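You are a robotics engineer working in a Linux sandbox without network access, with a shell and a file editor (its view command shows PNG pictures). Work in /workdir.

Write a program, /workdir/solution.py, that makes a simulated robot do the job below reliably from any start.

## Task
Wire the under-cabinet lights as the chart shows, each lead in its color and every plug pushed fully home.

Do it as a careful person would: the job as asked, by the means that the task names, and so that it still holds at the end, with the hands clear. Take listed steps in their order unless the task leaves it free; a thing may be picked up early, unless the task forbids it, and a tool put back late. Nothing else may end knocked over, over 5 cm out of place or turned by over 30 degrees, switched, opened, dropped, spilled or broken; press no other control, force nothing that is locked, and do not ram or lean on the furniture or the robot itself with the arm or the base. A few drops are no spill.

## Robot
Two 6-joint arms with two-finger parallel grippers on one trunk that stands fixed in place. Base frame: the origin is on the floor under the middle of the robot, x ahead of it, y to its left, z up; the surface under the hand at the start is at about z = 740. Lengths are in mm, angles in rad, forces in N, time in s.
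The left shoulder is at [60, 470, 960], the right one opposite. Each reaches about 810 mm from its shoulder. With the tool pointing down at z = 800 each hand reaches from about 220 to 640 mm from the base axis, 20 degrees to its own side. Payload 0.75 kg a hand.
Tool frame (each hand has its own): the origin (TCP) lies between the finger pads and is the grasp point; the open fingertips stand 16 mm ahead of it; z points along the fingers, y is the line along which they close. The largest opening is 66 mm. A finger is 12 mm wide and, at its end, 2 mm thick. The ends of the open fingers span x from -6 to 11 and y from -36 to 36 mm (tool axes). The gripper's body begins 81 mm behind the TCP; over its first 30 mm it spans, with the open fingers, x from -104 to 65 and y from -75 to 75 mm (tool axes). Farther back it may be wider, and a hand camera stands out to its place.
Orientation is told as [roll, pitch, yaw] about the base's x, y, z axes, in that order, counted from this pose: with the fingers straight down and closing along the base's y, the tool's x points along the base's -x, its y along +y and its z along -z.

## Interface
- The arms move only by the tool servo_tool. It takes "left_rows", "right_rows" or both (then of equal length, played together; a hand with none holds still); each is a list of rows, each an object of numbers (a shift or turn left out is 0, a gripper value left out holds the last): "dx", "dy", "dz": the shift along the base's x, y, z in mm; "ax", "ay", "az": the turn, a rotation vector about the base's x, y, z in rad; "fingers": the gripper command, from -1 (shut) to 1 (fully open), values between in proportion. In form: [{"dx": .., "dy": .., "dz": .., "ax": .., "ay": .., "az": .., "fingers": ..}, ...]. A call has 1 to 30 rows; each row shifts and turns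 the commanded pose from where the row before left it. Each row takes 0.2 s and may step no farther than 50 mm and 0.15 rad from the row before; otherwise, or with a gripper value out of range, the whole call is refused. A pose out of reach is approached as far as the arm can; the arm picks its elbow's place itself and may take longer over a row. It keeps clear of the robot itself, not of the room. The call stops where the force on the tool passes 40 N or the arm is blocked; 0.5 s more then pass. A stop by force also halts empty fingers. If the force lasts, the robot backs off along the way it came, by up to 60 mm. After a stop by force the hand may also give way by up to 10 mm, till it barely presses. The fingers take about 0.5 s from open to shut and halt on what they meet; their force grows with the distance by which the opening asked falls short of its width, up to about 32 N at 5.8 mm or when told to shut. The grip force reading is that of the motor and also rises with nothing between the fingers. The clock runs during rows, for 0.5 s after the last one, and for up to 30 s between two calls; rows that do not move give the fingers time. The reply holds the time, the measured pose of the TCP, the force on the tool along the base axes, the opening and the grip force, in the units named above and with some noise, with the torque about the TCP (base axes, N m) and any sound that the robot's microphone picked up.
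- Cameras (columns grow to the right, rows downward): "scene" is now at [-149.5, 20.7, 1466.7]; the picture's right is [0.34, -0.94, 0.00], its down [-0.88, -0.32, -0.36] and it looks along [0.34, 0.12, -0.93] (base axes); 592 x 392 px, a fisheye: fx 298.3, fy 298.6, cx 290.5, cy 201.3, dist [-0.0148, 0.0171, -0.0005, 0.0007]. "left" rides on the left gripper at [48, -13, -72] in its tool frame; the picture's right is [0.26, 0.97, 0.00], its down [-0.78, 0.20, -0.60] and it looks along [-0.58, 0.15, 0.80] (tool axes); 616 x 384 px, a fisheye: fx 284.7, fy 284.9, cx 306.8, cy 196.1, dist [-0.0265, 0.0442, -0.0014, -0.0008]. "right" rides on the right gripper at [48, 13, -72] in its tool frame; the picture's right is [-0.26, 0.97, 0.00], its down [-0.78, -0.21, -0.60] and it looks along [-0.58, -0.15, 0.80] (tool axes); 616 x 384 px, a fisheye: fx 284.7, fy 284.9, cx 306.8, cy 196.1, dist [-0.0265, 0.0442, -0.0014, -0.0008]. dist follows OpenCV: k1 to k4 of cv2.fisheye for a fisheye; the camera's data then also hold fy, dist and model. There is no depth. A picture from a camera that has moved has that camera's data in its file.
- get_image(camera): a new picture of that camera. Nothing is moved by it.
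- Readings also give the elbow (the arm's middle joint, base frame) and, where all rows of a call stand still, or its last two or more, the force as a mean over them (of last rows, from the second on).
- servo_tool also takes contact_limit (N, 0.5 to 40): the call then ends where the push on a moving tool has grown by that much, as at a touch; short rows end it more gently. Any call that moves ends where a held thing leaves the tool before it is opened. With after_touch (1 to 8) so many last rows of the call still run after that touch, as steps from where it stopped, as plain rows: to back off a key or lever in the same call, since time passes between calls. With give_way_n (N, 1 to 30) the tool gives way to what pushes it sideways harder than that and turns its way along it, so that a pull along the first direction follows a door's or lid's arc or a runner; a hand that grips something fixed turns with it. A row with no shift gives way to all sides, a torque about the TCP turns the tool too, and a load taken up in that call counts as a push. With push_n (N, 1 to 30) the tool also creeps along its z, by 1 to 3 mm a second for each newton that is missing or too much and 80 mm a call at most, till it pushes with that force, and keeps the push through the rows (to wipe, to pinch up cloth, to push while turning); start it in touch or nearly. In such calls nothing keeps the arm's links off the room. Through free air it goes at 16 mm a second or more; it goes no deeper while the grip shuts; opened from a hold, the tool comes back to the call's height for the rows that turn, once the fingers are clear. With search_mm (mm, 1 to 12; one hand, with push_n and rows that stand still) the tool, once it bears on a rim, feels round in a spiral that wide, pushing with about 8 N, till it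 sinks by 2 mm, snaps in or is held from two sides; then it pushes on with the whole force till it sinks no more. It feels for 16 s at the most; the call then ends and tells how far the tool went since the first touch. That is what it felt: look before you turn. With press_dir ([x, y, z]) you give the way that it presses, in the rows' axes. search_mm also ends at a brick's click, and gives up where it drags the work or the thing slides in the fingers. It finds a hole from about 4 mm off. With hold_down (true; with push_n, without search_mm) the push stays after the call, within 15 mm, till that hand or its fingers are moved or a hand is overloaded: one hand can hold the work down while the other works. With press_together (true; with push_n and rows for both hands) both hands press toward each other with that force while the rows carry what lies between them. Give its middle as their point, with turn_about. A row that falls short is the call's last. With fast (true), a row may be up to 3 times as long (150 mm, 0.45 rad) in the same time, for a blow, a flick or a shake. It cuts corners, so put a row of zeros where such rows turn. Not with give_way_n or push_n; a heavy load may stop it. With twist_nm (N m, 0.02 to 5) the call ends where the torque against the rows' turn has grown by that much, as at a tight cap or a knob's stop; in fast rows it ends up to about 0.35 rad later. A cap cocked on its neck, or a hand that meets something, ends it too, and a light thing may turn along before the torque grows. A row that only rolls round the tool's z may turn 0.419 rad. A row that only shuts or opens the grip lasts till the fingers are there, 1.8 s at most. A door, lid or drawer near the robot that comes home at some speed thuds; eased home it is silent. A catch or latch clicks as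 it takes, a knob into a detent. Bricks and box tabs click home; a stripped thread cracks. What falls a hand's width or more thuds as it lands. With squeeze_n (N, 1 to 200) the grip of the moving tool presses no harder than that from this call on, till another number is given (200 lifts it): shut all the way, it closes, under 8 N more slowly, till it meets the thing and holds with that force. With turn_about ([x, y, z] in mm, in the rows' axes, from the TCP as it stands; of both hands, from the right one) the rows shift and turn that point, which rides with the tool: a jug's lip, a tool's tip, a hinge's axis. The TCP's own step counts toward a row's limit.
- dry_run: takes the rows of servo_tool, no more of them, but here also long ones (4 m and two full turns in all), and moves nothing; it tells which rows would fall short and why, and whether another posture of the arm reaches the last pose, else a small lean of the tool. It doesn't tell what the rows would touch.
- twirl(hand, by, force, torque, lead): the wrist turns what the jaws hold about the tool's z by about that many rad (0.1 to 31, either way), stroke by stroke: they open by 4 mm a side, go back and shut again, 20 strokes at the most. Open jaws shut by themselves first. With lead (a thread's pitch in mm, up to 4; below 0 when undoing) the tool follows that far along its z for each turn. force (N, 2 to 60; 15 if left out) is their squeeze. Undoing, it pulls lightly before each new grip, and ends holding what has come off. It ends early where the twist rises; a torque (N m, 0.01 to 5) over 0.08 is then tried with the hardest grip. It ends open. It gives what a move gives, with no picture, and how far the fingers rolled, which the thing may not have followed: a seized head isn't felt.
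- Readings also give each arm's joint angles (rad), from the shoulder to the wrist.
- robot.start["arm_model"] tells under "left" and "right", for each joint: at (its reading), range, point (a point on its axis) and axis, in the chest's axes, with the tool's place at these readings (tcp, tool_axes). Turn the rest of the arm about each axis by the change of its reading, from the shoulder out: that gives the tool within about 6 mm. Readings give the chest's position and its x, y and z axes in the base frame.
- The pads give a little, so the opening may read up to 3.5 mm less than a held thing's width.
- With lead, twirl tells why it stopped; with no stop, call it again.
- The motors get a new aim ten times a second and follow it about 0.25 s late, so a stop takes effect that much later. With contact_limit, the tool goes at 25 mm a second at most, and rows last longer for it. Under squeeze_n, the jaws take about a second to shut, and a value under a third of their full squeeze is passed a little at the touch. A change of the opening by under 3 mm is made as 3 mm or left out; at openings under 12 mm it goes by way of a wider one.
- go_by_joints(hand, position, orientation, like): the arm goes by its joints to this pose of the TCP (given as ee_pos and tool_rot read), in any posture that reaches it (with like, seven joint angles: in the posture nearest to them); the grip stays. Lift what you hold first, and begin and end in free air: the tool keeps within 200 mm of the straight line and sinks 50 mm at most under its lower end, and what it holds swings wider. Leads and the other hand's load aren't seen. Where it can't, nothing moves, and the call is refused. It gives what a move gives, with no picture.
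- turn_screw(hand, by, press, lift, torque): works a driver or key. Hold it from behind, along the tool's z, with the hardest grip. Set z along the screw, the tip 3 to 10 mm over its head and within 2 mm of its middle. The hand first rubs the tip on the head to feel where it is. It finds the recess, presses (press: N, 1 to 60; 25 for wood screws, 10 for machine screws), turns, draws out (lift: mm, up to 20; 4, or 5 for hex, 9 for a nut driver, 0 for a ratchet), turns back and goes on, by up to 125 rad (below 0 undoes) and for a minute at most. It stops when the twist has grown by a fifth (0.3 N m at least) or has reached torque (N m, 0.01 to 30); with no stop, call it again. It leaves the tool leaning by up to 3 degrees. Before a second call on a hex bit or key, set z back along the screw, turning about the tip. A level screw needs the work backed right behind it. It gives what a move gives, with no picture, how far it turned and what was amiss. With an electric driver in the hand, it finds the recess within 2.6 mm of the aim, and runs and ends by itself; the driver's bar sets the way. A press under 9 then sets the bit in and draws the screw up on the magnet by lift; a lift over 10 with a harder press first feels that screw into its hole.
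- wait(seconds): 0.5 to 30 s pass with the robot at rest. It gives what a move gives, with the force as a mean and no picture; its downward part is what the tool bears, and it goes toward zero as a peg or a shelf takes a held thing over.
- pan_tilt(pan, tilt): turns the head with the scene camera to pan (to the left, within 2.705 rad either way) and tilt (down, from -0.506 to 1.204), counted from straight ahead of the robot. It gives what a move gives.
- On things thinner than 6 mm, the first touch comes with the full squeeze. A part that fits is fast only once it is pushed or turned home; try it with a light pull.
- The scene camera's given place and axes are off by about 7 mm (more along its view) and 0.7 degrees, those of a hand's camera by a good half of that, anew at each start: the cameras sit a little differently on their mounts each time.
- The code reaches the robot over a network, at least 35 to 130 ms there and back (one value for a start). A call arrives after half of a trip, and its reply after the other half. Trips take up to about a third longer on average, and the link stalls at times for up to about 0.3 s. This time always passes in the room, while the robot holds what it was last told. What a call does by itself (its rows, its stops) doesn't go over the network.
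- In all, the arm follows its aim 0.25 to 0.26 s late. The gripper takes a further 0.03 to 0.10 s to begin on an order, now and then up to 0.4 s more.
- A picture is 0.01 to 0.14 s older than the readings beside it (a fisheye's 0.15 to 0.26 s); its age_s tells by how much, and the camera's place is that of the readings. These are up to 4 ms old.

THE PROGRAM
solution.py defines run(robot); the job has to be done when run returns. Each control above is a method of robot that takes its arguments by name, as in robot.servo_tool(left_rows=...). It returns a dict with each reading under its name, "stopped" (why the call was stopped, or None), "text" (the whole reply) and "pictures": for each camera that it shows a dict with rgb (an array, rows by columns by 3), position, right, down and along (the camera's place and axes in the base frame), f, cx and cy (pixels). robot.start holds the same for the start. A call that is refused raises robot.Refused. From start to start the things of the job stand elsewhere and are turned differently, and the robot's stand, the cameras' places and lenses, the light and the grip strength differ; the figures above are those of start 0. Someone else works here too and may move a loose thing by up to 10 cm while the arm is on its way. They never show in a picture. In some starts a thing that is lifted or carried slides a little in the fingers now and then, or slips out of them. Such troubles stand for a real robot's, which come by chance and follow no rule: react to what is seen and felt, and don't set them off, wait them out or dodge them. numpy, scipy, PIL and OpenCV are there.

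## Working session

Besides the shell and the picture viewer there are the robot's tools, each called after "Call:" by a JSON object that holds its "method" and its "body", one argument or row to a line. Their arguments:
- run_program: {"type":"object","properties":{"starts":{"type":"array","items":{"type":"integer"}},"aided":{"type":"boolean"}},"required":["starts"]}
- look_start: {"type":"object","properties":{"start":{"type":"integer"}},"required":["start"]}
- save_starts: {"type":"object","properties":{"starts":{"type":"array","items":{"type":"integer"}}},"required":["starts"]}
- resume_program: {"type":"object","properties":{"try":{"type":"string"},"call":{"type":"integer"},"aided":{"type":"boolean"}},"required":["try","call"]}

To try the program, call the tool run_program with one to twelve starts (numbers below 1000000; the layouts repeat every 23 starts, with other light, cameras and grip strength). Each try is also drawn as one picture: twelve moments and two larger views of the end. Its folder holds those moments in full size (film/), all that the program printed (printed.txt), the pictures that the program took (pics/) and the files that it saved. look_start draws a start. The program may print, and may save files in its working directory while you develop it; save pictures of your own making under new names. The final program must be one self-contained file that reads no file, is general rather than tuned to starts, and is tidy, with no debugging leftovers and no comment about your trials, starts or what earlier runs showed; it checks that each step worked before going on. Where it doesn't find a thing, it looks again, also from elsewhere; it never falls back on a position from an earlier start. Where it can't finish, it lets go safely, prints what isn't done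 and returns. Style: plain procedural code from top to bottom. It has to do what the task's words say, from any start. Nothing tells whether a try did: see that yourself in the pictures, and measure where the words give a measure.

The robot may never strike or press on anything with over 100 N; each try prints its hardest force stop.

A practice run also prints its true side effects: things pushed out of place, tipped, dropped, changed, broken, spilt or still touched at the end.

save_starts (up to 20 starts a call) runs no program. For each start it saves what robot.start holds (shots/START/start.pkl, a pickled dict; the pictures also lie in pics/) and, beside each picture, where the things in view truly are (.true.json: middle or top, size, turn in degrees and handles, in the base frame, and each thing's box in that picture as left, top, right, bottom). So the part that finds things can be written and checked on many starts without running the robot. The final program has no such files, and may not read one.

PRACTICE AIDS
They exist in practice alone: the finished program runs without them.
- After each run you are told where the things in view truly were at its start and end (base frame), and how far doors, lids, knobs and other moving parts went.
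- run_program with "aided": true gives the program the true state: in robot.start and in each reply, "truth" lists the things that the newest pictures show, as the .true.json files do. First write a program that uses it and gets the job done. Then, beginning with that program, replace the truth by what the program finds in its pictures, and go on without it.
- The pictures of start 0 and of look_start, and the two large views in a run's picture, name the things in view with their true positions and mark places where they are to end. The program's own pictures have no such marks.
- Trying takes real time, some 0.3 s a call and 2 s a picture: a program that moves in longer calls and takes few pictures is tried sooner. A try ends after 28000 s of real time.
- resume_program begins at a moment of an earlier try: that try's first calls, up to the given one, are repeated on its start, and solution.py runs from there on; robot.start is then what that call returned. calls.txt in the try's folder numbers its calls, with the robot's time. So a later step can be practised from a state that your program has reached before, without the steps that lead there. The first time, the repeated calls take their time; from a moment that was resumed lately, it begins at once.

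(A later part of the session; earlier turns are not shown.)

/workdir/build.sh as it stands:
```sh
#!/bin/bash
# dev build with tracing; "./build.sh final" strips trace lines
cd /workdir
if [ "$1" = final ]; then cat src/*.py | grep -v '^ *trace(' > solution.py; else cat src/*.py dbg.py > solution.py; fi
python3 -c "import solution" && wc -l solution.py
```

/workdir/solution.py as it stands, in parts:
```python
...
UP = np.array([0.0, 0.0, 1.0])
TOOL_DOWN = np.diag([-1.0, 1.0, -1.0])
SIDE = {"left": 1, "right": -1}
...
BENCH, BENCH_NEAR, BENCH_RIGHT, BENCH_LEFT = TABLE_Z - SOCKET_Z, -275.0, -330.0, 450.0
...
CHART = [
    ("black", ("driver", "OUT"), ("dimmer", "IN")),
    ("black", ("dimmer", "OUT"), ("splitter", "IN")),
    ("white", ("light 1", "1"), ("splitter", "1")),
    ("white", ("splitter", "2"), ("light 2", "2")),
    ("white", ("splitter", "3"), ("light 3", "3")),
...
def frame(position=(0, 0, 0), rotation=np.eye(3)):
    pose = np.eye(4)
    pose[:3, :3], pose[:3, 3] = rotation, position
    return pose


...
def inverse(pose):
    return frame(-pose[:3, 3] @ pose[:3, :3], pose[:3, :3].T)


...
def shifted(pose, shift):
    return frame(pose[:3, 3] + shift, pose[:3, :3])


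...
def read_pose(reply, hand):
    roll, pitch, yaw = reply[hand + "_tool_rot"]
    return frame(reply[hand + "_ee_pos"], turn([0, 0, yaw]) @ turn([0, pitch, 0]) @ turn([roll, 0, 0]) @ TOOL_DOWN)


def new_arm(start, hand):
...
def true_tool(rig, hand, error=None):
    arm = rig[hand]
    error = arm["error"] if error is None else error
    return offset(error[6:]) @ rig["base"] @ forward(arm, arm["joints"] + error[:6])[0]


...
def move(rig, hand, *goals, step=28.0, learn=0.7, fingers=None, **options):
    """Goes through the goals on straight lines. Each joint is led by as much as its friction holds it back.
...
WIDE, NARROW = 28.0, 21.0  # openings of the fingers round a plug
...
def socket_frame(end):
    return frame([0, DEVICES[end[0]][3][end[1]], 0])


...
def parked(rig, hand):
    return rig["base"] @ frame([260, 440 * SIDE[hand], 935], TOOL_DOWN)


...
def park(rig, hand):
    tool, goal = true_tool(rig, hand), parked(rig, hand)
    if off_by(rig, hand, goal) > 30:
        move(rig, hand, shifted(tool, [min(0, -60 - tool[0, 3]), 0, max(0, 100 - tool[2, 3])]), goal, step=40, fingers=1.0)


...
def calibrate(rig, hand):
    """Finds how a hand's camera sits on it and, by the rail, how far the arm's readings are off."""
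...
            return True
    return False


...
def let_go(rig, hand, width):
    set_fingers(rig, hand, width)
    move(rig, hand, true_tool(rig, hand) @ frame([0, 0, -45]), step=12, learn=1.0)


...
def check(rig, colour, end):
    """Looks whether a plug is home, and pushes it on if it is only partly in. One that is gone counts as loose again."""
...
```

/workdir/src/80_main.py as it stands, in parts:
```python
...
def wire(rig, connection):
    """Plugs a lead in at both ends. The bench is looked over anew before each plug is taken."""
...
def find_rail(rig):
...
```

```bash
cd /workdir && cat src/55_cable.py src/60_plan.py
```

```text
# ---------------------------------------------------------------- cords

CORD_LENGTH, CORD_STEP = 320.0, 8.0
LEVELS = BENCH + 2 + 3.0 * np.arange(-5, 17)


def cord_evidence(pictures, colour):
    """For each level and each place of the plan, how much the pictures that see it show a cord there (0 to 1)."""
    shown, seen = np.full((2, len(LEVELS), *PLAN_SHAPE), 0.01, np.float32)
    for picture in pictures:
        eye = picture["camera"][:3, 3] - [*PLAN_CORNER, BENCH + 2]
        ridge = cv2.GaussianBlur(np.clip(picture[colour, "thin"] / 0.5, 0, 1), (0, 0), 1.0)
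        for index, level in enumerate(LEVELS):
            scale = 1 - (level - BENCH - 2) / eye[2]
            warp = np.array([[scale, 0, eye[1] * (1 - scale)], [0, scale, eye[0] * (1 - scale)]])
            shown[index] += cv2.warpAffine(ridge, warp, PLAN_SHAPE[::-1])
            seen[index] += cv2.warpAffine(picture["seen"], warp, PLAN_SHAPE[::-1])
    # Beyond the bench a cord may not stand out against what lies below.
    x, y = np.indices(PLAN_SHAPE) + PLAN_CORNER[:, None, None]
    return np.maximum(shown / (seen + 0.02), np.float32(0.33) * ((x < BENCH_NEAR) | (y < BENCH_RIGHT) | (y > BENCH_LEFT)))


def follow_cord(evidence, plug):
    """The likeliest courses of the half of a cord next to a plug: their points, last headings and scores."""
    tail = apply(plug, [-BODY - 12, 0, 0])
    turns, climbs = corners(np.r_[-0.52, -0.44, np.arange(-6, 7) * 0.06, 0.44, 0.52], (-1, 0, 1)).T
    begin = corners((-1.5, 0, 1.5), (-0.1, 0, 0.1))
    points = (tail + begin[:, :1] * plug[:3, 1])[:, None]
    heading = np.arctan2(-plug[1, 0], -plug[0, 0]) + begin[:, 1]
    score, bend = np.zeros((2, len(begin)))
    for _ in range(round(CORD_LENGTH / 2 / CORD_STEP)):
        course = heading[:, None] + turns
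        run = np.sqrt(CORD_STEP ** 2 - (3 * climbs) ** 2)
        steps = np.stack([run * np.cos(course - turns / 2), run * np.sin(course - turns / 2), 3 * climbs + 0 * course], -1)
        gain = score[:, None] - 1.5 * turns ** 2 - 4 * (turns - bend[:, None]) ** 2 - 0.04 * np.abs(climbs)
        for share in (0.5, 1.0):
            ends = points[:, -1:] + share * steps
            cell = np.round((ends - [*PLAN_CORNER, LEVELS[0]]) / [1, 1, 3]).astype(int).clip(0, [*np.subtract(PLAN_SHAPE, 1), len(LEVELS) - 1])
            gain += 0.5 * evidence[cell[..., 2], cell[..., 0], cell[..., 1]]
        gain -= 0.004 * np.abs(ends[..., 2] - BENCH - 2) + 0.5 * ((ends[..., 2] < BENCH) & (ends[..., 0] > BENCH_NEAR))
        # The best course into each cell goes on, of a fine grid and of a coarse one.
        order = np.argsort(-gain, axis=None)
        states = np.c_[cell.reshape(-1, 3), course.ravel()][order]
        kept = [np.sort(np.unique(states // grid @ [1e9, 1e6, 1e4, 1], return_index=True)[1])[:300] for grid in ([3, 3, 2, 0.15], [9, 9, 8, 0.4])]
        parent, choice = np.unravel_index(order[np.union1d(*kept)], gain.shape)
        points = np.concatenate([points[parent], ends[parent, choice][:, None]], 1)
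        heading, bend, score = course[parent, choice], turns[choice], gain[parent, choice]
    return points, heading, score


def join_cord(first, second):
    """The best cord made of two halves: its mean score a step, and its points."""
    (points, heading, score), (other_points, other_heading, other_score) = first, second
    gap = other_points[None, :, -1] - points[:, None, -1]
    kink = wrapped(other_heading[None] + np.pi - heading[:, None])
    cos, sin = np.cos(heading[:, None] + kink / 2), np.sin(heading[:, None] + kink / 2)
    along, across = gap[..., 0] * cos + gap[..., 1] * sin, gap[..., 1] * cos - gap[..., 0] * sin
    steps = 2 * (points.shape[1] - 1)
    total = (score[:, None] + other_score[None] - ((along + steps * CORD_STEP - CORD_LENGTH) / 8) ** 2 - (across / 3) ** 2
             - (gap[..., 2] / 6) ** 2 - (kink / (0.3 + np.abs(along) / 40)) ** 2)
    one, other = np.unravel_index(total.argmax(), total.shape)
    return total[one, other] / steps, np.vstack([points[one], other_points[other][::-1]])


def pairings(cords, count, taken=frozenset()):
    """All sets of up to count cords that share no plug."""
    yield []
    for index, cord in enumerate(cords if count else []):
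        if not taken & cord["plugs"]:
            for rest in pairings(cords[index + 1:], count - 1, taken | cord["plugs"]):
                yield [cord] + rest


def open_leads(rig, pictures, evidence, colour):
    """The leads of a colour that have a loose plug. Each has a margin: by how much it beats any other reading of the bench."""
    pairs = [pair for other, *pair in CHART if other == colour and not all(end in rig["plugged"] for end in pair)]
    fixed = [end for pair in pairs for end in pair if end in rig["plugged"]]
    ends = [(end, rig["plugged"][end], 1.0) for end in fixed]
    for index, plug in enumerate(loose_plugs(pictures, colour)[:2 * len(pairs) + 3] if pairs else []):
        trust = min(0.0, plug["worth"] - 30) / 120
        ends += [(index, lying(plug["state"]), trust), (index, lying(plug["state"] + [0, 0, np.pi]), trust - 0.1)]
    ends = [end + (follow_cord(evidence, end[1]),) for end in ends]
    # While no lead is half plugged in, a plug whose mate is hidden can be taken too.
    cords = [{"colour": colour, "plugs": {name}, "socket": None, "ends": [pose, pose], "points": half[0][0], "score": 0.01 + trust / 8}
             for name, pose, trust, half in ends if trust > -0.08 and not fixed]
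    for one, other in itertools.combinations(ends, 2):
        if one[0] != other[0] and other[0] not in fixed:
            score, points = join_cord(one[3], other[3])
            place, bonus = rig["mates"].get(one[0], (0, 0))
            score += one[2] + other[2] - 0.25 + bonus * (np.linalg.norm(other[1][:3, 3] - place) < 12)
            if score > (one[0] in fixed):
                cords.append({"colour": colour, "plugs": {one[0], other[0]}, "socket": one[0] if one[0] in fixed else None,
                              "ends": [one[1], other[1]], "points": points, "score": score})
    readings = sorted(pairings(sorted(cords, key=lambda cord: -cord["score"])[:25], len(pairs)), key=total_score, reverse=True)
    for lead in readings[0]:
        rival = next(leads for leads in readings if all(other["plugs"] != lead["plugs"] for other in leads))
        lead["margin"] = total_score(readings[0]) - total_score(rival)
    return readings[0]


def total_score(leads):
    return sum(lead["score"] for lead in leads)


def read_bench(rig, pictures):
    """The leads that have a loose plug, and the cords of those that are plugged in at both ends."""
    leads, cords = [], []
    for colour in ("black", "white"):
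        evidence = cord_evidence(pictures, colour)
        leads += open_leads(rig, pictures, evidence, colour)
        for other, *pair in CHART:
            if other == colour and all(end in rig["plugged"] for end in pair):
                cords.append(join_cord(*[follow_cord(evidence, rig["plugged"][end]) for end in pair])[1])
    trace("bench", "b", rig, leads, cords)
    return leads, cords


def things_around(plug, leads, cords):
    """Balls, as x, y, z and radius, that stand for all that lies on the bench but this plug and the start of its cord."""
    balls = []
    for points, ends in [(lead["points"], lead["ends"]) for lead in leads] + [(cord, []) for cord in cords]:
        if any(end is plug for end in ends):
            points = points[6:] if ends[0] is plug else points[:-6]
        balls += [np.c_[np.linspace(points[:-1], points[1:], 3, endpoint=False).reshape(-1, 3), np.full(3 * len(points) - 3, 2.0)]]
        balls += [np.c_[apply(end, corners((-20, -9, 0, 9, 19), [0], [0])), (4, 8, 8, 8, 3)] for end in ends if end is not plug]
    return np.vstack(balls)


# ---------------------------------------------------------------- choosing hand and grip

WIDE, NARROW = 28.0, 21.0  # openings of the fingers round a plug
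PITCHES, ROLLS = np.radians([8, 14, 20, 26, 32]), np.radians([-8, 0, 8, 16, 24, 32])


def socket_frame(end):
    return frame([0, DEVICES[end[0]][3][end[1]], 0])


def home_pose(end, roll=0.0, gap=BODY - PIN_TIP):
    """A plug's pose with its pin's tip so far before a socket; fully home unless the gap is given."""
    return socket_frame(end) @ posed([-PIN_TIP - gap, 0, 0], 0, roll)


def grip(pitch, along=0.0):
    """The tool's pose in a plug's frame: leaning back by pitch, its lowest corner 2.5 mm above the plug's underside."""
    pose = posed([along, 0, 0], 0, 0, pitch) @ frame([0, 0, 0], TOOL_DOWN) @ frame([-3.0, 0, -11.0])
    return shifted(pose, UP * (-4.5 - apply(pose, [8.1, 0, 16])[2]))


def parked(rig, hand):
    return rig["base"] @ frame([260, 440 * SIDE[hand], 935], TOOL_DOWN)


def hand_points(hand, width):
    fingers = [np.linspace(on_finger(start, side, width), on_finger(end, side, width), 14)
               for side in (1, -1) for start, end in (((8, 3, 16), (20, 24, -38)), ((-1.5, 2, 16), (-27, 8, -57)), ((-1.5, 3, 16), (-19, 27, -57)))]
    return np.vstack(fingers + [corners((-104, -50, 0, 65), (-75, 0, 75), (-81, -111)), corners((30, 68), (-20, 20), (-58,)) - [0, 13 * SIDE[hand], 0]])


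def room_around(rig, hand, tool, width, own=None):
    """The least distance between the hand and the devices, the plugs in them and, the fingertips apart, the bench."""
    points = apply(tool, hand_points(hand, width))
    boxes = [([0, -316, BENCH], [DEVICE_DEPTH, 442, DEVICE_TOP]), ([8, -302, BENCH], [DEVICE_DEPTH, 167, DEVICE_TOP + 10])]
    boxes += [(pose[:3, 3] - [BODY + 12, 8, 8], pose[:3, 3] + [BODY, 8, 8]) for end, pose in rig["plugged"].items() if end != own]
    room = min(np.maximum(np.subtract(low, points), points - high).max(1).min() for low, high in boxes)
    return min(room, points[-32:, 2].min() - BENCH - 8)


def strain(rig, hand, tool, width, own=None):
    """How awkward a pose of the tool is: near full reach, with the wrist straight, or close to things."""
    room = room_around(rig, hand, tool, width, own)
    if room < 0.5:
        return np.inf
    joints, short = joints_for(rig, hand, tool, rig[hand]["rest"])
    limits = rig[hand]["limits"]
    if short > 1 or not 0.3 < joints[2] < 2.55 or (np.minimum(joints - limits[:, 0], limits[:, 1] - joints) < 0.08).any():
        return np.inf
    return (max(0, 1.1 - joints[2]) / 0.3) ** 2 + (max(0, 0.4 - joints[4]) / 0.2) ** 2 + (max(0, 5 - room) / 2) ** 2


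def best_roll(rig, hand, end, held):
    """The cost and the roll about the pin with which a hand, holding a plug so, best brings it home."""
    return min((strain(rig, hand, home_pose(end, roll) @ inverse(held), NARROW, end) + (roll / 0.25) ** 2, roll)
               for roll in -SIDE[hand] * ROLLS)


def clutter(tool, width, things):
    """How much other plugs and cords lie under or between the open fingers."""
    x, y, z = apply(inverse(tool), things[:, :3]).T
    height = np.maximum(16 - z, 0)
    room = np.max([-1.5 - 0.35 * height - x, x - 8.1 - 0.21 * height, np.abs(y) - width / 2 - 2.7 - 0.1 * height], 0) - things[:, 3]
    return (np.clip(6 - room.min(), 0, 12) / 2) ** 2


def grips(rig, plug, things, places, widths=(WIDE, NARROW)):
    """The ways to take a plug at these places along it, the best first: cost, hand, pitch, place and opening.

    A way costs more for all that it has in common with one that failed on this plug."""
    options, failed = [], [part for place, way in rig["failed"] if np.linalg.norm(place - plug[:3, 3]) < 25 for part in way[1:4]]
    for pitch, along, width in itertools.product(PITCHES, places, widths):
        tool = plug @ grip(pitch, along)
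        cost = clutter(tool, width, things) + ((pitch - 0.35) / 0.15) ** 2 + abs(along) / 8 + 2 * (width < WIDE)
        cost += failed.count(pitch) + failed.count(along)
        options += [(cost + strain(rig, hand, tool, width) + failed.count(hand), hand, pitch, along, width) for hand in SIDE]
    return sorted(option for option in options if option[0] < np.inf)


def plan_insertion(rig, plug, end, things, places=(0, -5, 3), widths=(WIDE, NARROW)):
    """The best grip for taking a plug straight to a socket; its cost includes the push."""
    best = (np.inf,)
    for cost, hand, pitch, along, width in grips(rig, plug, things, places, widths):
        if cost < best[0]:
            best = min(best, (cost + best_roll(rig, hand, end, inverse(grip(pitch, along)))[0], hand, pitch, along, width))
    return best


def plan_relay(rig, plug, end, things, anchor):
    """The cost, the grip and the free place for moving a plug aside, so that it can go to its socket from there."""
    spots = []
    for x, y in corners(np.arange(-230, -70, 20), np.arange(BENCH_RIGHT + 50, BENCH_LEFT - 50, 20)):
        spot, way = lying([x, y, 0]), np.hypot(x - plug[0, 3], y - plug[1, 3])
        if way > 35 and (anchor is None or 90 < np.linalg.norm(spot[:3, 3] - anchor) < 0.8 * CORD_LENGTH):
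            room = min((np.linalg.norm(things[:, :2] - [x + along, y], axis=1) - things[:, 3]).min() for along in (-15, 0, 15))
            spots.append(((max(0, 28 - room) / 5) ** 2 + way / 50 + abs(y - socket_frame(end)[1, 3]) / 150 + (x < -170), x, y))
    options, ways = [(np.inf, None, None)], grips(rig, plug, things, (0, 9, -10, -20, -30, -40))
    ways = [way for hand in SIDE for way in [way for way in ways if way[1] == hand][:2]]
    for cost, x, y in sorted(spots)[:60]:
        spot = lying([x, y, 0])
        there = min(((way[0] + strain(rig, way[1], spot @ grip(*way[2:4]), way[4]), way) for way in ways), default=(np.inf,))
        if cost + there[0] < options[0][0]:
            options.append((cost + there[0] + plan_insertion(rig, spot, end, things, [0], [WIDE])[0], there[1], spot))
            options.sort(key=lambda option: option[0])
    return options[0]
```

```bash
cd /workdir && cat src/70_act.py src/80_main.py dbg.py
```

```text
# ---------------------------------------------------------------- taking a plug and pushing it home

# Force and lean of each push. A pin that jams in its socket is freed by rocking the plug.
PUSHES = [(5, 0), (10, 0), (14, 0), (17, 2)] + [step for force in (18, 23, 28) for step in ((5, -3), (force, 0), (force, 2), (force, 5))]


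def opening(width):
    return width / 33 - 1


def park(rig, hand):
    tool, goal = true_tool(rig, hand), parked(rig, hand)
    if off_by(rig, hand, goal) > 30:
        move(rig, hand, shifted(tool, [min(0, -60 - tool[0, 3]), 0, max(0, 100 - tool[2, 3])]), goal, step=40, fingers=1.0)


def look_down(rig, hand, ahead, y, pitch=-0.2):
    """A picture from high over the near part of the bench."""
    park(rig, OTHER[hand])
    x = max(255 + rig["base"][0, 3], -255) + ahead
    move(rig, hand, posed([x, y, 160], 0, 0, pitch) @ frame([0, 0, 0], TOOL_DOWN), step=40, fingers=1.0)
    return look(rig, hand)


def calibrate(rig, hand):
    """Finds how a hand's camera sits on it and, by the rail, how far the arm's readings are off."""
    for ahead, aside, pitch in ((0, 45, -0.2), (60, 70, 0), (30, 150, 0.15), (100, 110, -0.1), (110, 45, 0.2), (70, 230, 0)):
        if look_down(rig, hand, ahead, rig["base"][1, 3] + aside * SIDE[hand], pitch)["located"] and rig[hand]["mount"] is not None:
            return True
    return False


def survey(rig, shift):
    """Pictures of the whole bench; each hand begins in the middle, where it sees most of the rail."""
    pictures = []
    for hand, last in (("left", BENCH_LEFT - 80), ("right", BENCH_RIGHT + 70)):
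        first = rig["base"][1, 3] + 45 * SIDE[hand]
        for y in np.linspace(first, last, int(abs(last - first) / 150) + 2):
            pictures.append(bench_view(look_down(rig, hand, abs(shift) / 2, y + shift)))
    return pictures


def plug_on_bench(picture, colour, plug, leeway):
    """The pose of a plug that lies within about leeway mm of this one, or None. It lies flat unless it clearly doesn't."""
    view, results = inverse(picture["camera"]), []
    flat = lying([*plug[:2, 3], np.arctan2(plug[1, 0], plug[0, 0])])
    for prior, tilt in ((flat, [0.25, 0.02, 0.004]), (shifted(plug, UP), [2.5, 0.2, 0.1])):
        state, _, found, share = search(picture, plug_outline(colour, view @ prior), lambda state: view @ prior @ offset(state), np.zeros(6),
                                        np.diag([leeway, leeway, *tilt, 0.08]) ** 2, picture["free"], 22, 3)
        results.append((prior @ offset(state), found, share))
    pose, found, share = results[int(results[1][2] > results[0][2] + 0.12 and results[1][0][2, 3] > BENCH + 8.5)]
    trace("sight", "s", None, pose, results, found, share, colour)
    return pose if found > 16 and share > 0.35 else None


def sight_held(rig, hand, colour, held):
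    """The pose of the plug in the fingers, corrected where it has slid a little; None if it has slid far or is lost."""
    picture, view = look(rig, hand, held), inverse(rig[hand]["mount"])
    mask = without(picture, picture["inside"], view, gripper_solids(rig["reply"][hand + "_width"]), 1)
    model, across = plug_outline(colour, view @ held), unit(np.cross(inverse(view @ held)[:3, 3], [0, 1, 0]))

    # Only a slide across the line of sight can be measured.
    def place(state):
        return view @ held @ offset(np.r_[across * state[0] + [0, state[1], 0], 0, state[2], 0])
    still = fit(picture, model, place, np.zeros(3), np.diag([0.3, 0.3, 0.006]) ** 2, mask, reaches=(3, 2, 1.5))[3]
    state, _, _, slid = search(picture, model, place, np.zeros(3), np.diag([4, 0.4, 0.05]) ** 2, mask, 25, 4)
    trace("held", hand, rig, held, (still, slid, state), colour)
    if not holding(rig, hand):
        return None
    if slid < max(0.5, still + 0.22):
        return held if still > 0.15 else None
    return inverse(view) @ place(state) if abs(state[0]) < 3 else None


def holding(rig, hand):
    return 10 < rig["reply"][hand + "_width"] < 14.5


def levelled(plug):
    """The plug's pose without its roll: the fingers square it up as they shut."""
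    return posed(plug[:3, 3], np.arctan2(plug[1, 0], plug[0, 0]), 0, np.arcsin(plug[2, 0]))


def shut_on(rig, hand, plug, tool):
    """Brings the open fingers down round a plug and shuts them. Returns the plug's pose in the tool's frame."""
    settle(rig, hand, tool @ frame([0, 0, -16]), 2.5, 2, step=8)
    for _ in range(3):
        if move(rig, hand, tool, step=5, learn=0) or off_by(rig, hand, tool) < 2.2:
            break
        rig[hand]["aim"] = shifted(rig[hand]["aim"], 0.6 * difference(true_tool(rig, hand), tool)[:3].clip(-4, 4))
    trace("down", hand, rig, difference(tool, true_tool(rig, hand)))
    held = inverse(true_tool(rig, hand)) @ plug
    set_fingers(rig, hand, 0)
    trace("shut", hand, rig, rig["reply"][hand + "_width"])
    return frame(held[:3, 3] * [1, 0, 1], squared(np.c_[held[:3, 0] * [1, 0, 1], [0, 1, 0], held[:3, 2] * [1, 0, 1]]))


def take(rig, colour, plug, way, things):
    """Grips a plug on the bench and lifts it. Returns its pose in the tool's frame, or None if that fails."""
    _, hand, pitch, along, width = way
    park(rig, OTHER[hand])
    for height, leeway in ((52, 4), (21, 2)):
        over = levelled(plug) @ grip(pitch, along) @ frame([0, 0, -height])
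        ways = [shifted(over, UP * 40), over] if height > 30 else [over]
        if move(rig, hand, *ways, fingers=opening(44 if height > 30 else width)):
            return None
        seen = plug_on_bench(look(rig, hand), colour, plug, leeway)
        if seen is None and height > 30:
            return None
        plug = plug if seen is None else seen
    held = shut_on(rig, hand, levelled(plug), levelled(plug) @ grip(pitch, along))
    if along > -BODY and not holding(rig, hand):
        let_go(rig, hand, width)
        return None
    # A cord that lies over the plug's nose is shed by drawing the plug back from under it.
    tool, (x, y, _) = true_tool(rig, hand), apply(inverse(plug), things[:, :3]).T
    back = np.max(np.where((x > along) & (x < PIN_TIP + 2) & (np.abs(y) < 10), PIN_TIP + 12 - x, 0)) * -plug[:3, 0]
    trace("back", hand, rig, np.linalg.norm(back))
    move(rig, hand, shifted(tool, back + UP * 3), shifted(tool, back + UP * 35), step=10)
    return held


def let_go(rig, hand, width):
    set_fingers(rig, hand, width)
    move(rig, hand, true_tool(rig, hand) @ frame([0, 0, -45]), step=12, learn=1.0)


def carry(rig, hand, goal):
    """Takes what is held over the things on the bench and down to the goal; False if something holds it back."""
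    tool = true_tool(rig, hand)
    return not move(rig, hand, shifted(tool, UP * max(0, 30 - tool[2, 3])), shifted(goal, UP * max(0, 35 - goal[2, 3])), goal, step=20)


def lay_down(rig, hand, spot, held):
    goal = shifted(spot, UP * 2) @ inverse(held)
    if not carry(rig, hand, shifted(goal, UP * 15)):
        goal = shifted(true_tool(rig, hand), UP * (goal - true_tool(rig, hand))[2, 3])
    move(rig, hand, goal, step=5, learn=0)
    let_go(rig, hand, WIDE)


def pin_place(rig, hand, end, held):
    """Where the held plug's pin ends, from the mouth of the socket."""
    return apply(inverse(socket_frame(end)) @ true_tool(rig, hand) @ held, [PIN_TIP, 0, 0])


def push(rig, hand, end, roll, held, force, lean):
    """Pushes the plug along its pin, with the hand leaning back about the socket's mouth by so many degrees."""
    depth = np.clip(pin_place(rig, hand, end, held)[0] + 1.5 - force / 20, 1.5, PIN_TIP - BODY + 2)
    goal = socket_frame(end) @ posed([0, 0, 0], 0, 0, np.radians(lean)) @ posed([depth - PIN_TIP, 0, 0], 0, roll)
    press(rig, hand, goal @ inverse(held), np.array([force, 0, 0]), held[:3, 3])
    trace("push", hand, rig, force, pin_place(rig, hand, end, held), rig["reply"][hand + "_contact_force"], lean)


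def push_home(rig, hand, end, roll, held, pushes=PUSHES):
    """Pushes the plug ever harder till it is heard to snap in, and then flat against its device. Returns whether it snapped."""
    rig["heard"] = ""
    for force, lean in pushes:
        push(rig, hand, end, roll, held, force, lean)
        if "snap" in rig["heard"]:
            push(rig, hand, end, roll, held, 18, max(3, lean + 1))
            break
        depth, *aside = pin_place(rig, hand, end, held)
        beside_hole = np.linalg.norm(aside) > 2.5 + abs(lean) / 3 or (force >= 10 and depth < 2.0)
        if beside_hole or not holding(rig, hand):
            break
    ease_off(rig, hand)
    trace("eased", hand, rig, pin_place(rig, hand, end, held))
    return "snap" in rig["heard"]


def plug_in(rig, hand, colour, end, roll, held):
    """Lines the held plug up with a socket and pushes it in; False if it does not snap in."""
    if not carry(rig, hand, home_pose(end, roll, 26) @ inverse(held)):
        return False
    for attempt, aside in enumerate(([0, 0], [0, 0], [0, -1.3], [0, 1.3])):
        for gap in (26, 12):
            if (attempt or gap < 20) and move(rig, hand, home_pose(end, roll, gap) @ inverse(held), step=8):
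                return False
            held = sight_held(rig, hand, colour, held)
            if held is None or strain(rig, hand, home_pose(end, roll) @ inverse(held), 14, end) == np.inf:
                return False
        aimed = held @ frame([0, *aside])
        for gap in (8, 3.5) * 4:
            if move(rig, hand, home_pose(end, roll, gap) @ inverse(aimed), step=8):
                return False
            if gap < 5 and np.linalg.norm(pin_place(rig, hand, end, aimed)[1:]) < 0.9:
                break
        trace("aimed", hand, rig, pin_place(rig, hand, end, aimed))
        move(rig, hand, home_pose(end, roll, -2) @ inverse(aimed), step=8, learn=0)
        if push_home(rig, hand, end, roll, aimed):
            return True
    return False


def depth_at(rig, hand, colour, end, roll):
    """How far the plug that the hand's camera sees in a socket stands out of its place; None if it sees none."""
    picture = look(rig, hand)
    view, (right, left, shade, _) = inverse(picture["camera"]), DEVICES[end[0]]
    mask, model = picture["free"], plug_outline(colour, view @ home_pose(end, roll))
    if colour == "black" and sum(shade) < 200:
        mask = without(picture, mask, view, [corners((0, DEVICE_DEPTH), (right, left), (DEVICE_BOTTOM, DEVICE_TOP))], 2)
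    results = [fit(picture, model, lambda state: view @ home_pose(end, roll) @ offset(state), np.r_[-out, np.zeros(5)],
                   np.diag([1.0, 0.7, 0.5, 0.15, 0.02, 0.02]) ** 2, mask, reaches=(4, 3, 2, 1.5)) for out in (0, 4.5)]
    state, _, found, share = results[int(results[1][3] > results[0][3] + 0.05)]
    trace("socket", hand, rig, end, *[(r[0][:3], round(r[2]), round(r[3], 2)) for r in results])
    return -state[0] if found > 8 and share > 0.5 else None


def check(rig, colour, end):
    """Looks whether a plug is home, and pushes it on if it is only partly in. One that is gone counts as loose again."""
    roll = np.arcsin(rig["plugged"][end][2, 1])
    _, hand, pitch = min((strain(rig, hand, home_pose(end, roll) @ grip(pitch), NARROW, end) + ((pitch - 0.35) / 0.15) ** 2, hand, pitch)
                         for hand in SIDE for pitch in PITCHES)
    park(rig, OTHER[hand])
    there, allowed = False, 1.3
    for view in ([-8, 0, -55], [-20, 8, -70], [5, -8, -60], [-8, 0, -50]):
        tool, goal = true_tool(rig, hand), home_pose(end, roll) @ grip(pitch) @ frame(view)
        move(rig, hand, shifted(tool, UP * max(0, 60 - tool[2, 3])), shifted(goal, UP * 10), goal, fingers=1.0)
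        out = depth_at(rig, hand, colour, end, roll)
        there = there or out is not None
        if out is not None and out < allowed:
            return True
        if out is not None:
            plug = home_pose(end, roll) @ frame([-out, 0, 0])
            move(rig, hand, plug @ grip(pitch) @ frame([0, 0, -25]), fingers=opening(NARROW + 3))
            look(rig, hand)
            held = shut_on(rig, hand, plug, plug @ grip(pitch))
            if holding(rig, hand):
                push_home(rig, hand, end, roll, held, PUSHES[:4] if out < 3 else PUSHES)
                allowed = 2.4
            let_go(rig, hand, NARROW)
    if not there:
        del rig["plugged"][end]
    return False


def transfer(rig, lead, plug, end, things, aside):
    """Brings one plug to its socket. Where it is hard to get at, or aside is set, it is moved to a free place instead."""
    colour, way, spot = lead["colour"], plan_insertion(rig, plug, end, things), None
    if way[0] > 9 or aside:
        relay = plan_relay(rig, plug, end, things, None if lead["socket"] is None else lead["ends"][0][:3, 3])
        if relay[0] + 3 < way[0] or (aside and relay[0] < 20):
            _, way, spot = relay
    trace("plan", "p", rig, end, plug[:3, 3], way, spot)
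    held = None if way[0] == np.inf else take(rig, colour, plug, way, things)
    if held is None:
        rig["failed"].append((plug[:3, 3], way))
        return
    hand = way[1]
    if spot is None:
        seen = sight_held(rig, hand, colour, held)
        cost, roll = (np.inf, 0) if seen is None else best_roll(rig, hand, end, seen)
        if cost < np.inf and plug_in(rig, hand, colour, end, roll, seen):
            let_go(rig, hand, NARROW)
            rig["plugged"][end] = home_pose(end, roll)
            mate = lead["ends"][0 if lead["ends"][1] is plug else 1]
            rig["mates"][end] = (mate[:3, 3], min(0.25, lead["margin"]))
            trace("done", hand, rig, end, end in rig["plugged"])
            return
        trace("done", hand, rig, end, False)
        rig["failed"].append((plug[:3, 3], way))
        if not holding(rig, hand):
            let_go(rig, hand, WIDE)
            return
        move(rig, hand, shifted(true_tool(rig, hand), [-12, 0, 0]), learn=0)
        spot = shifted(plug, [min(0, -70 - plug[0, 3]), 0, 0])
    lay_down(rig, hand, spot, held)


# ---------------------------------------------------------------- the job

def middle_of(connection):
    return (socket_frame(connection[1])[:3, 3] + socket_frame(connection[2])[:3, 3]) / 2


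def lead_for(rig, connection, leads):
    """The lead that is already plugged in at one end of this connection or, with none, the loose one that lies best for it."""
    if any(end in rig["plugged"] for end in connection[1:]):
        return next((lead for lead in leads if lead["socket"] in connection[1:]), None)
    leads = [lead for lead in leads if lead["colour"] == connection[0] and lead["socket"] is None]
    untouched = [other for other in CHART if other[0] == connection[0] and not any(end in rig["plugged"] for end in other[1:])]

    def way(pair):
        return np.sum(((pair[1]["ends"][0][:3, 3] + pair[1]["ends"][1][:3, 3]) / 2 - middle_of(pair[0])) ** 2)
    orders = [dict(zip(chosen, leads)) for chosen in itertools.permutations(untouched, min(len(leads), len(untouched))) if connection in chosen]
    return min(orders, key=lambda order: sum(map(way, order.items())), default={}).get(connection)


def first_plug(rig, connection, lead, leads, cords):
    """The plug of a loose lead to take first, and its socket: the cord should not come to lie over the other plug."""
    plugs = sorted(lead["ends"], key=lambda plug: plug[1, 3])
    ends = sorted(connection[1:], key=lambda end: socket_frame(end)[1, 3])

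    def cost(side):
        apart = (socket_frame(ends[side])[1, 3] - plugs[1 - side][1, 3]) * (2 * side - 1)
        effort = plan_insertion(rig, plugs[side], ends[side], things_around(plugs[side], leads, cords))[0]
        return (max(0, 70 - apart) / 25) ** 2 + (max(0, apart - 170) / 60) ** 2 + min(12, effort) / 4
    side = min((0, 1), key=cost)
    return plugs[side], ends[side]


def wire(rig, connection):
    """Plugs a lead in at both ends. The bench is looked over anew before each plug is taken."""
    pictures, doubts = [], 0
    for _ in range(10):
        empty = [end for end in connection[1:] if end not in rig["plugged"]]
        if not empty:
            return
        pictures = pictures[-7:] + survey(rig, (0, 45, -45)[doubts % 3])
        leads, cords = read_bench(rig, pictures)
        lead = lead_for(rig, connection, leads)
        unsure = lead is None or lead["margin"] < (0.15 if len(empty) == 1 else 0.03)
        doubts = doubts + 1 if unsure else 0
        if lead is None or doubts == 1:
            continue
        plug, end = first_plug(rig, connection, lead, leads, cords) if len(empty) == 2 else (lead["ends"][1], empty[0])
        transfer(rig, lead, plug, end, things_around(plug, leads, cords), aside=len(empty) == 1 and doubts in (2, 3))
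        pictures = []


def find_rail(rig):
    for pan, tilt in ((0, 0.85), (0.2, 0.95), (-0.2, 0.75)):
        rig["robot"].pan_tilt(pan=pan, tilt=tilt)
        rig["robot"].wait(seconds=0.5)
        rail = rail_in_scene(prepared(rig["robot"].get_image(camera="scene")["pictures"]["scene"]))
        if rail is not None:
            return rail
    return None


def run(robot):
    rig = {"robot": robot, "reply": robot.start, "heard": "", "base": np.eye(4), "plugged": {}, "mates": {}, "failed": []}
    for hand in ("right", "left"):
        rig[hand] = new_arm(robot.start, hand)
        move(rig, hand, parked(rig, hand), step=40, learn=1.0, fingers=1.0)
        rig[hand]["rest"] = rig[hand]["joints"]
    rail = find_rail(rig)
    if rail is None:
        print("Not done: the rail with the devices was not found.")
        return
    rig["base"] = inverse(rail)
    if not (calibrate(rig, "right") and calibrate(rig, "left")):
        print("Not done: a hand's camera did not make out the rail.")
        return

    # The splitter is filled from the robot's middle outward, since a hand leans outward to reach the middle.
    def from_middle(connection):
        return min(abs((rail @ socket_frame(end))[1, 3]) + 1000 * (end[0] != "splitter") for end in connection[1:])
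    ends = sorted(((end, colour) for colour, *pair in CHART for end in pair), key=lambda item: socket_frame(item[0])[1, 3])
    for _ in range(2):
        for connection in sorted(CHART, key=from_middle):
            wire(rig, connection)
        missing = [" ".join(end) for end, colour in ends if end not in rig["plugged"] or not check(rig, colour, end)]
        if not missing:
            break
    for hand in SIDE:
        park(rig, hand)
    for hand, y in (("left", 250), ("right", -120)):
        move(rig, hand, frame([-50, y, 170], TOOL_DOWN), step=40)
    print("Not done: no plug is home in " + ", ".join(missing) if missing else "All five leads are plugged in.")


import pickle, copy, time, traceback
LOG = []
np.set_printoptions(precision=1, suppress=True, linewidth=200)
class Spy:
    def __init__(s, robot): s.r = robot; s.start = robot.start; s.Refused = robot.Refused; s.n = 0; SPY.append(s)
    def __getattr__(s, name):
        def call(**k):
            r = getattr(s.r, name)(**k); s.n += 1
            LOG.append(('call', s.n, name, k, {a: b for a, b in r.items() if a not in ('pictures',)}))
            if r.get('stopped'): print('  STOP', s.n, r['stopped'])
            if r.get('heard'): print('  HEARD', s.n, r['heard'])
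            return r
        return call
SPY = []
def state(rig): return {h: copy.deepcopy(rig[h]) for h in SIDE if h in rig} | {'base': rig['base'], 'plugged': dict(rig['plugged'])}
def deg(pose): return np.degrees([np.arctan2(pose[1, 0], pose[0, 0]), np.arctan2(pose[2, 1], pose[2, 2]), np.arcsin(pose[2, 0])])
def trace(kind, hand, rig, *a):
    n = SPY[0].n
    if kind == 'look':
        p, found, share, error = a
        d = difference(true_tool(rig, hand, error), true_tool(rig, hand))
        print('    look', n, hand[0], true_tool(rig, hand, error)[:3, 3], '%.0f %.2f' % (found, share), 'jump', d[:3], np.degrees(d[3:]), '' if p['located'] else 'NOT')
        LOG.append(('look', n, hand, state(rig), error, p['located'], found, share, rig['reply'][hand + '_width'])); return
    if kind == 'move':
        d = difference(a[0], true_tool(rig, hand))
        if np.linalg.norm(d[:3]) > 9: print('    move', n, hand[0], a[0][:3, 3], 'MISS', d[:3], np.degrees(d[3:]), rig[hand]['joints'])
        LOG.append(('move', n, hand, d, a[1], a[2], rig[hand]['joints'], rig[hand]['friction'])); return
    if kind == 'bench':
        print('bench', n, *['%s %s %s %s %.2f m%.2f|' % (l['colour'][0], l['socket'], l['ends'][0][:2, 3].round(), l['ends'][1][:2, 3].round(), l['score'], l['margin']) for l in a[0]])
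    elif kind == 'sight': print('  sight', n, a[0][:3, 3], deg(a[0]), '%.2f|%.2f' % (a[1][0][2], a[1][1][2]), '%.0f %.2f' % a[2:4])
    elif kind == 'held': print('  held', n, a[0][:3, 3], 'pitch %.1f' % np.degrees(np.arcsin(a[0][2, 0])), '%.2f %.2f' % a[1][:2], a[1][2] * [1, 1, 57.3], rig['reply'][hand + '_width'])
    else: print(' ', kind, n, hand[0], *a)
    LOG.append((kind, n, hand) + a)
plain_run = run
def run(robot):
    t = time.time(); c = time.process_time()
    try: plain_run(Spy(robot))
    except Exception: traceback.print_exc(); print(traceback.format_exc())
    start = {k: v for k, v in robot.start.items() if k != 'pictures'}
    pickle.dump((start, LOG), open('log.pkl', 'wb'))
    print('real %.0f cpu %.0f' % (time.time() - t, time.process_time() - c), '\n' * 3000)
```

```bash
cd /workdir; ls runs | tail -15; ls runs/019_start14; cat sm.py
```

```text
016_start9
017_start10
018_start10
019_start10
019_start12
019_start14
019_start15
019_start16
019_start17
019_start18
019_start19
019_start20
019_start21
019_start22
019_start5
calls.txt
film
film.png
log.pkl
pics
printed.txt
solution.py
"""sm.py RUN...: one line a transfer"""
import sys,pickle,glob,numpy as np
np.set_printoptions(precision=1,suppress=True,linewidth=250)
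for run in sorted(sum([glob.glob(f'runs/{a}*') for a in sys.argv[1:]],[])):
    S,LOG=pickle.load(open(run+'/log.pkl','rb'));print('==',run,open(run+'/printed.txt').read().strip().split('\n')[-2:]);line='';last={}
    for e in LOG:
        k=e[0]
        if k=='call':
            last=e[4]
            if e[4].get('stopped'): line+='!' if 'force' in e[4]['stopped'] else '!(%d %s)'%(e[1],e[4]['stopped'][:70])
            if e[4].get('heard'): line+='*' if e[4]['heard']=='snap' else '<%d %s>'%(e[1],e[4]['heard'])
        elif k=='bench': line+='\n%d L%d'%(e[1],len(e[3])+len(e[4]))+''.join(' m%.2f'%l['margin'] for l in e[3] if l['socket'] and l['margin']<.4)
        elif k=='plan':
            w=e[5];line+=' %s%s %s '%(e[3][0][:2],e[3][1],e[4][:2].round())+('NOWAY' if len(w)<2 else '%s c%.0f p%.0f'%(w[1][0],w[0],np.degrees(w[2]))+(' a%d'%w[3] if w[3] else '')+(' n' if w[4]<28 else ''))+('' if e[6] is None else ' RELAY%s'%e[6][:2,3])
        elif k=='back' and e[3]>0: line+=' back%.0f'%e[3]
        elif k=='sight' and (e[5]<22 or e[6]<.5 or e[3][2,3]>-24): line+=' sight(%d %.0f %.2f z%.0f)'%(e[1],e[5],e[6],e[3][2,3]+25)
        elif k=='held':
            if len(e[4])<3: continue
            a,r,st=e[4]
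            if r>=max(.5,a+.22): line+=' SLID(%d %.1f %.0f %.2f>%.2f)'%(e[1],st[0],np.degrees(st[2]),r,a)
            elif a<.35: line+=' held(%d %.2f)'%(e[1],a)
        elif k=='down' and np.linalg.norm(e[3][:3])>2.5: line+=' down%s'%e[3][:3]
        elif k=='shut' and abs(e[3]-12.8)>.4: line+=' shut%.1f'%e[3]
        elif k=='aimed': line+=' |'
        elif k=='push': line+=' %.1f'%(e[4][0])+('' if len(e)<7 or not e[6] else '^' if e[6]>0 else 'v')
        elif k=='eased': line+=' e%s'%e[3] if e[3][0]<8 else ''
        elif k=='done': line+=' OK' if e[4] else ' FAIL'
        elif k=='socket':
            r=e[4] if e[5][2]<=e[4][2]+.05 else e[5]
            if r[0][0]<-1.5 or r[2]<.6 or r[1]<12: line+=' [%s%s %.1f %d %.2f]'%(e[3][0][:2],e[3][1],r[0][0],r[1],r[2])
        elif k=='look' and not e[5] and e[6]>40: line+=' NOT(%d)'%e[1]
    print(line[1:])
```

```bash
cd /workdir && python3 - <<'EOF'
s=open('src/80_main.py').read()
i=s.index('def run(robot):')
s=s[:i]+'''def wire_all(rig):
    """Plugs in all leads and checks every plug. Returns the sockets in which no plug is home."""
    # The splitter is filled from the robot's middle outward, since a hand leans outward to reach the middle.
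    def from_middle(connection):
        return min(abs((inverse(rig["base"]) @ socket_frame(end))[1, 3]) + 1000 * (end[0] != "splitter") for end in connection[1:])
    ends = sorted(((end, colour) for colour, *pair in CHART for end in pair), key=lambda item: socket_frame(item[0])[1, 3])
    for _ in range(2):
        for connection in sorted(CHART, key=from_middle):
            wire(rig, connection)
        missing = [end for end, colour in ends if end not in rig["plugged"] or not check(rig, colour, end)]
        if not missing:
            break
    return missing


def give_up(rig):
    """Lets go of what a hand still holds: where it is if that is at a socket, else on the bench."""
    for hand in SIDE:
        rig[hand]["aim"] = read_pose(rig["reply"], hand)
        if rig["reply"][hand + "_width"] < 14.5:
            tool = true_tool(rig, hand)
            if tool[0, 3] < -40:
                move(rig, hand, shifted(tool, UP * (BENCH + 20 - tool[2, 3])), step=8, learn=0)
            let_go(rig, hand, NARROW)


def run(robot):
    rig = {"robot": robot, "reply": robot.start, "heard": "", "base": np.eye(4), "plugged": {}, "mates": {}, "failed": []}
    for hand in ("right", "left"):
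        rig[hand] = new_arm(robot.start, hand)
        move(rig, hand, parked(rig, hand), step=40, learn=1.0, fingers=1.0)
        rig[hand]["rest"] = rig[hand]["joints"]
    rail = find_rail(rig)
    if rail is None:
        print("Not done: the rail with the devices was not found.")
        return
    rig["base"] = inverse(rail)
    if not (calibrate(rig, "right") and calibrate(rig, "left")):
        print("Not done: a hand's camera did not make out the rail.")
        return
    try:
        missing = wire_all(rig)
    except robot.Refused as refusal:
        give_up(rig)
        missing = [end for _, *pair in CHART for end in pair if end not in rig["plugged"]]
        print(f"Not done: the plugs were not checked, as a call was refused ({refusal}).")
    for hand in SIDE:
        park(rig, hand)
    for hand, y in (("left", 250), ("right", -120)):
        move(rig, hand, frame([-50, y, 170], TOOL_DOWN), step=40)
    if missing:
        print("Not done: no plug is home in " + ", ".join(map(" ".join, missing)) + ".")
    else:
        print("All ten plugs are in.")
'''
open('src/80_main.py','w').write(s)
EOF
./build.sh; python3 -m pyflakes solution.py 2>&1 | head
```

```text
1328 solution.py
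python3.13: No module named pyflakes
```

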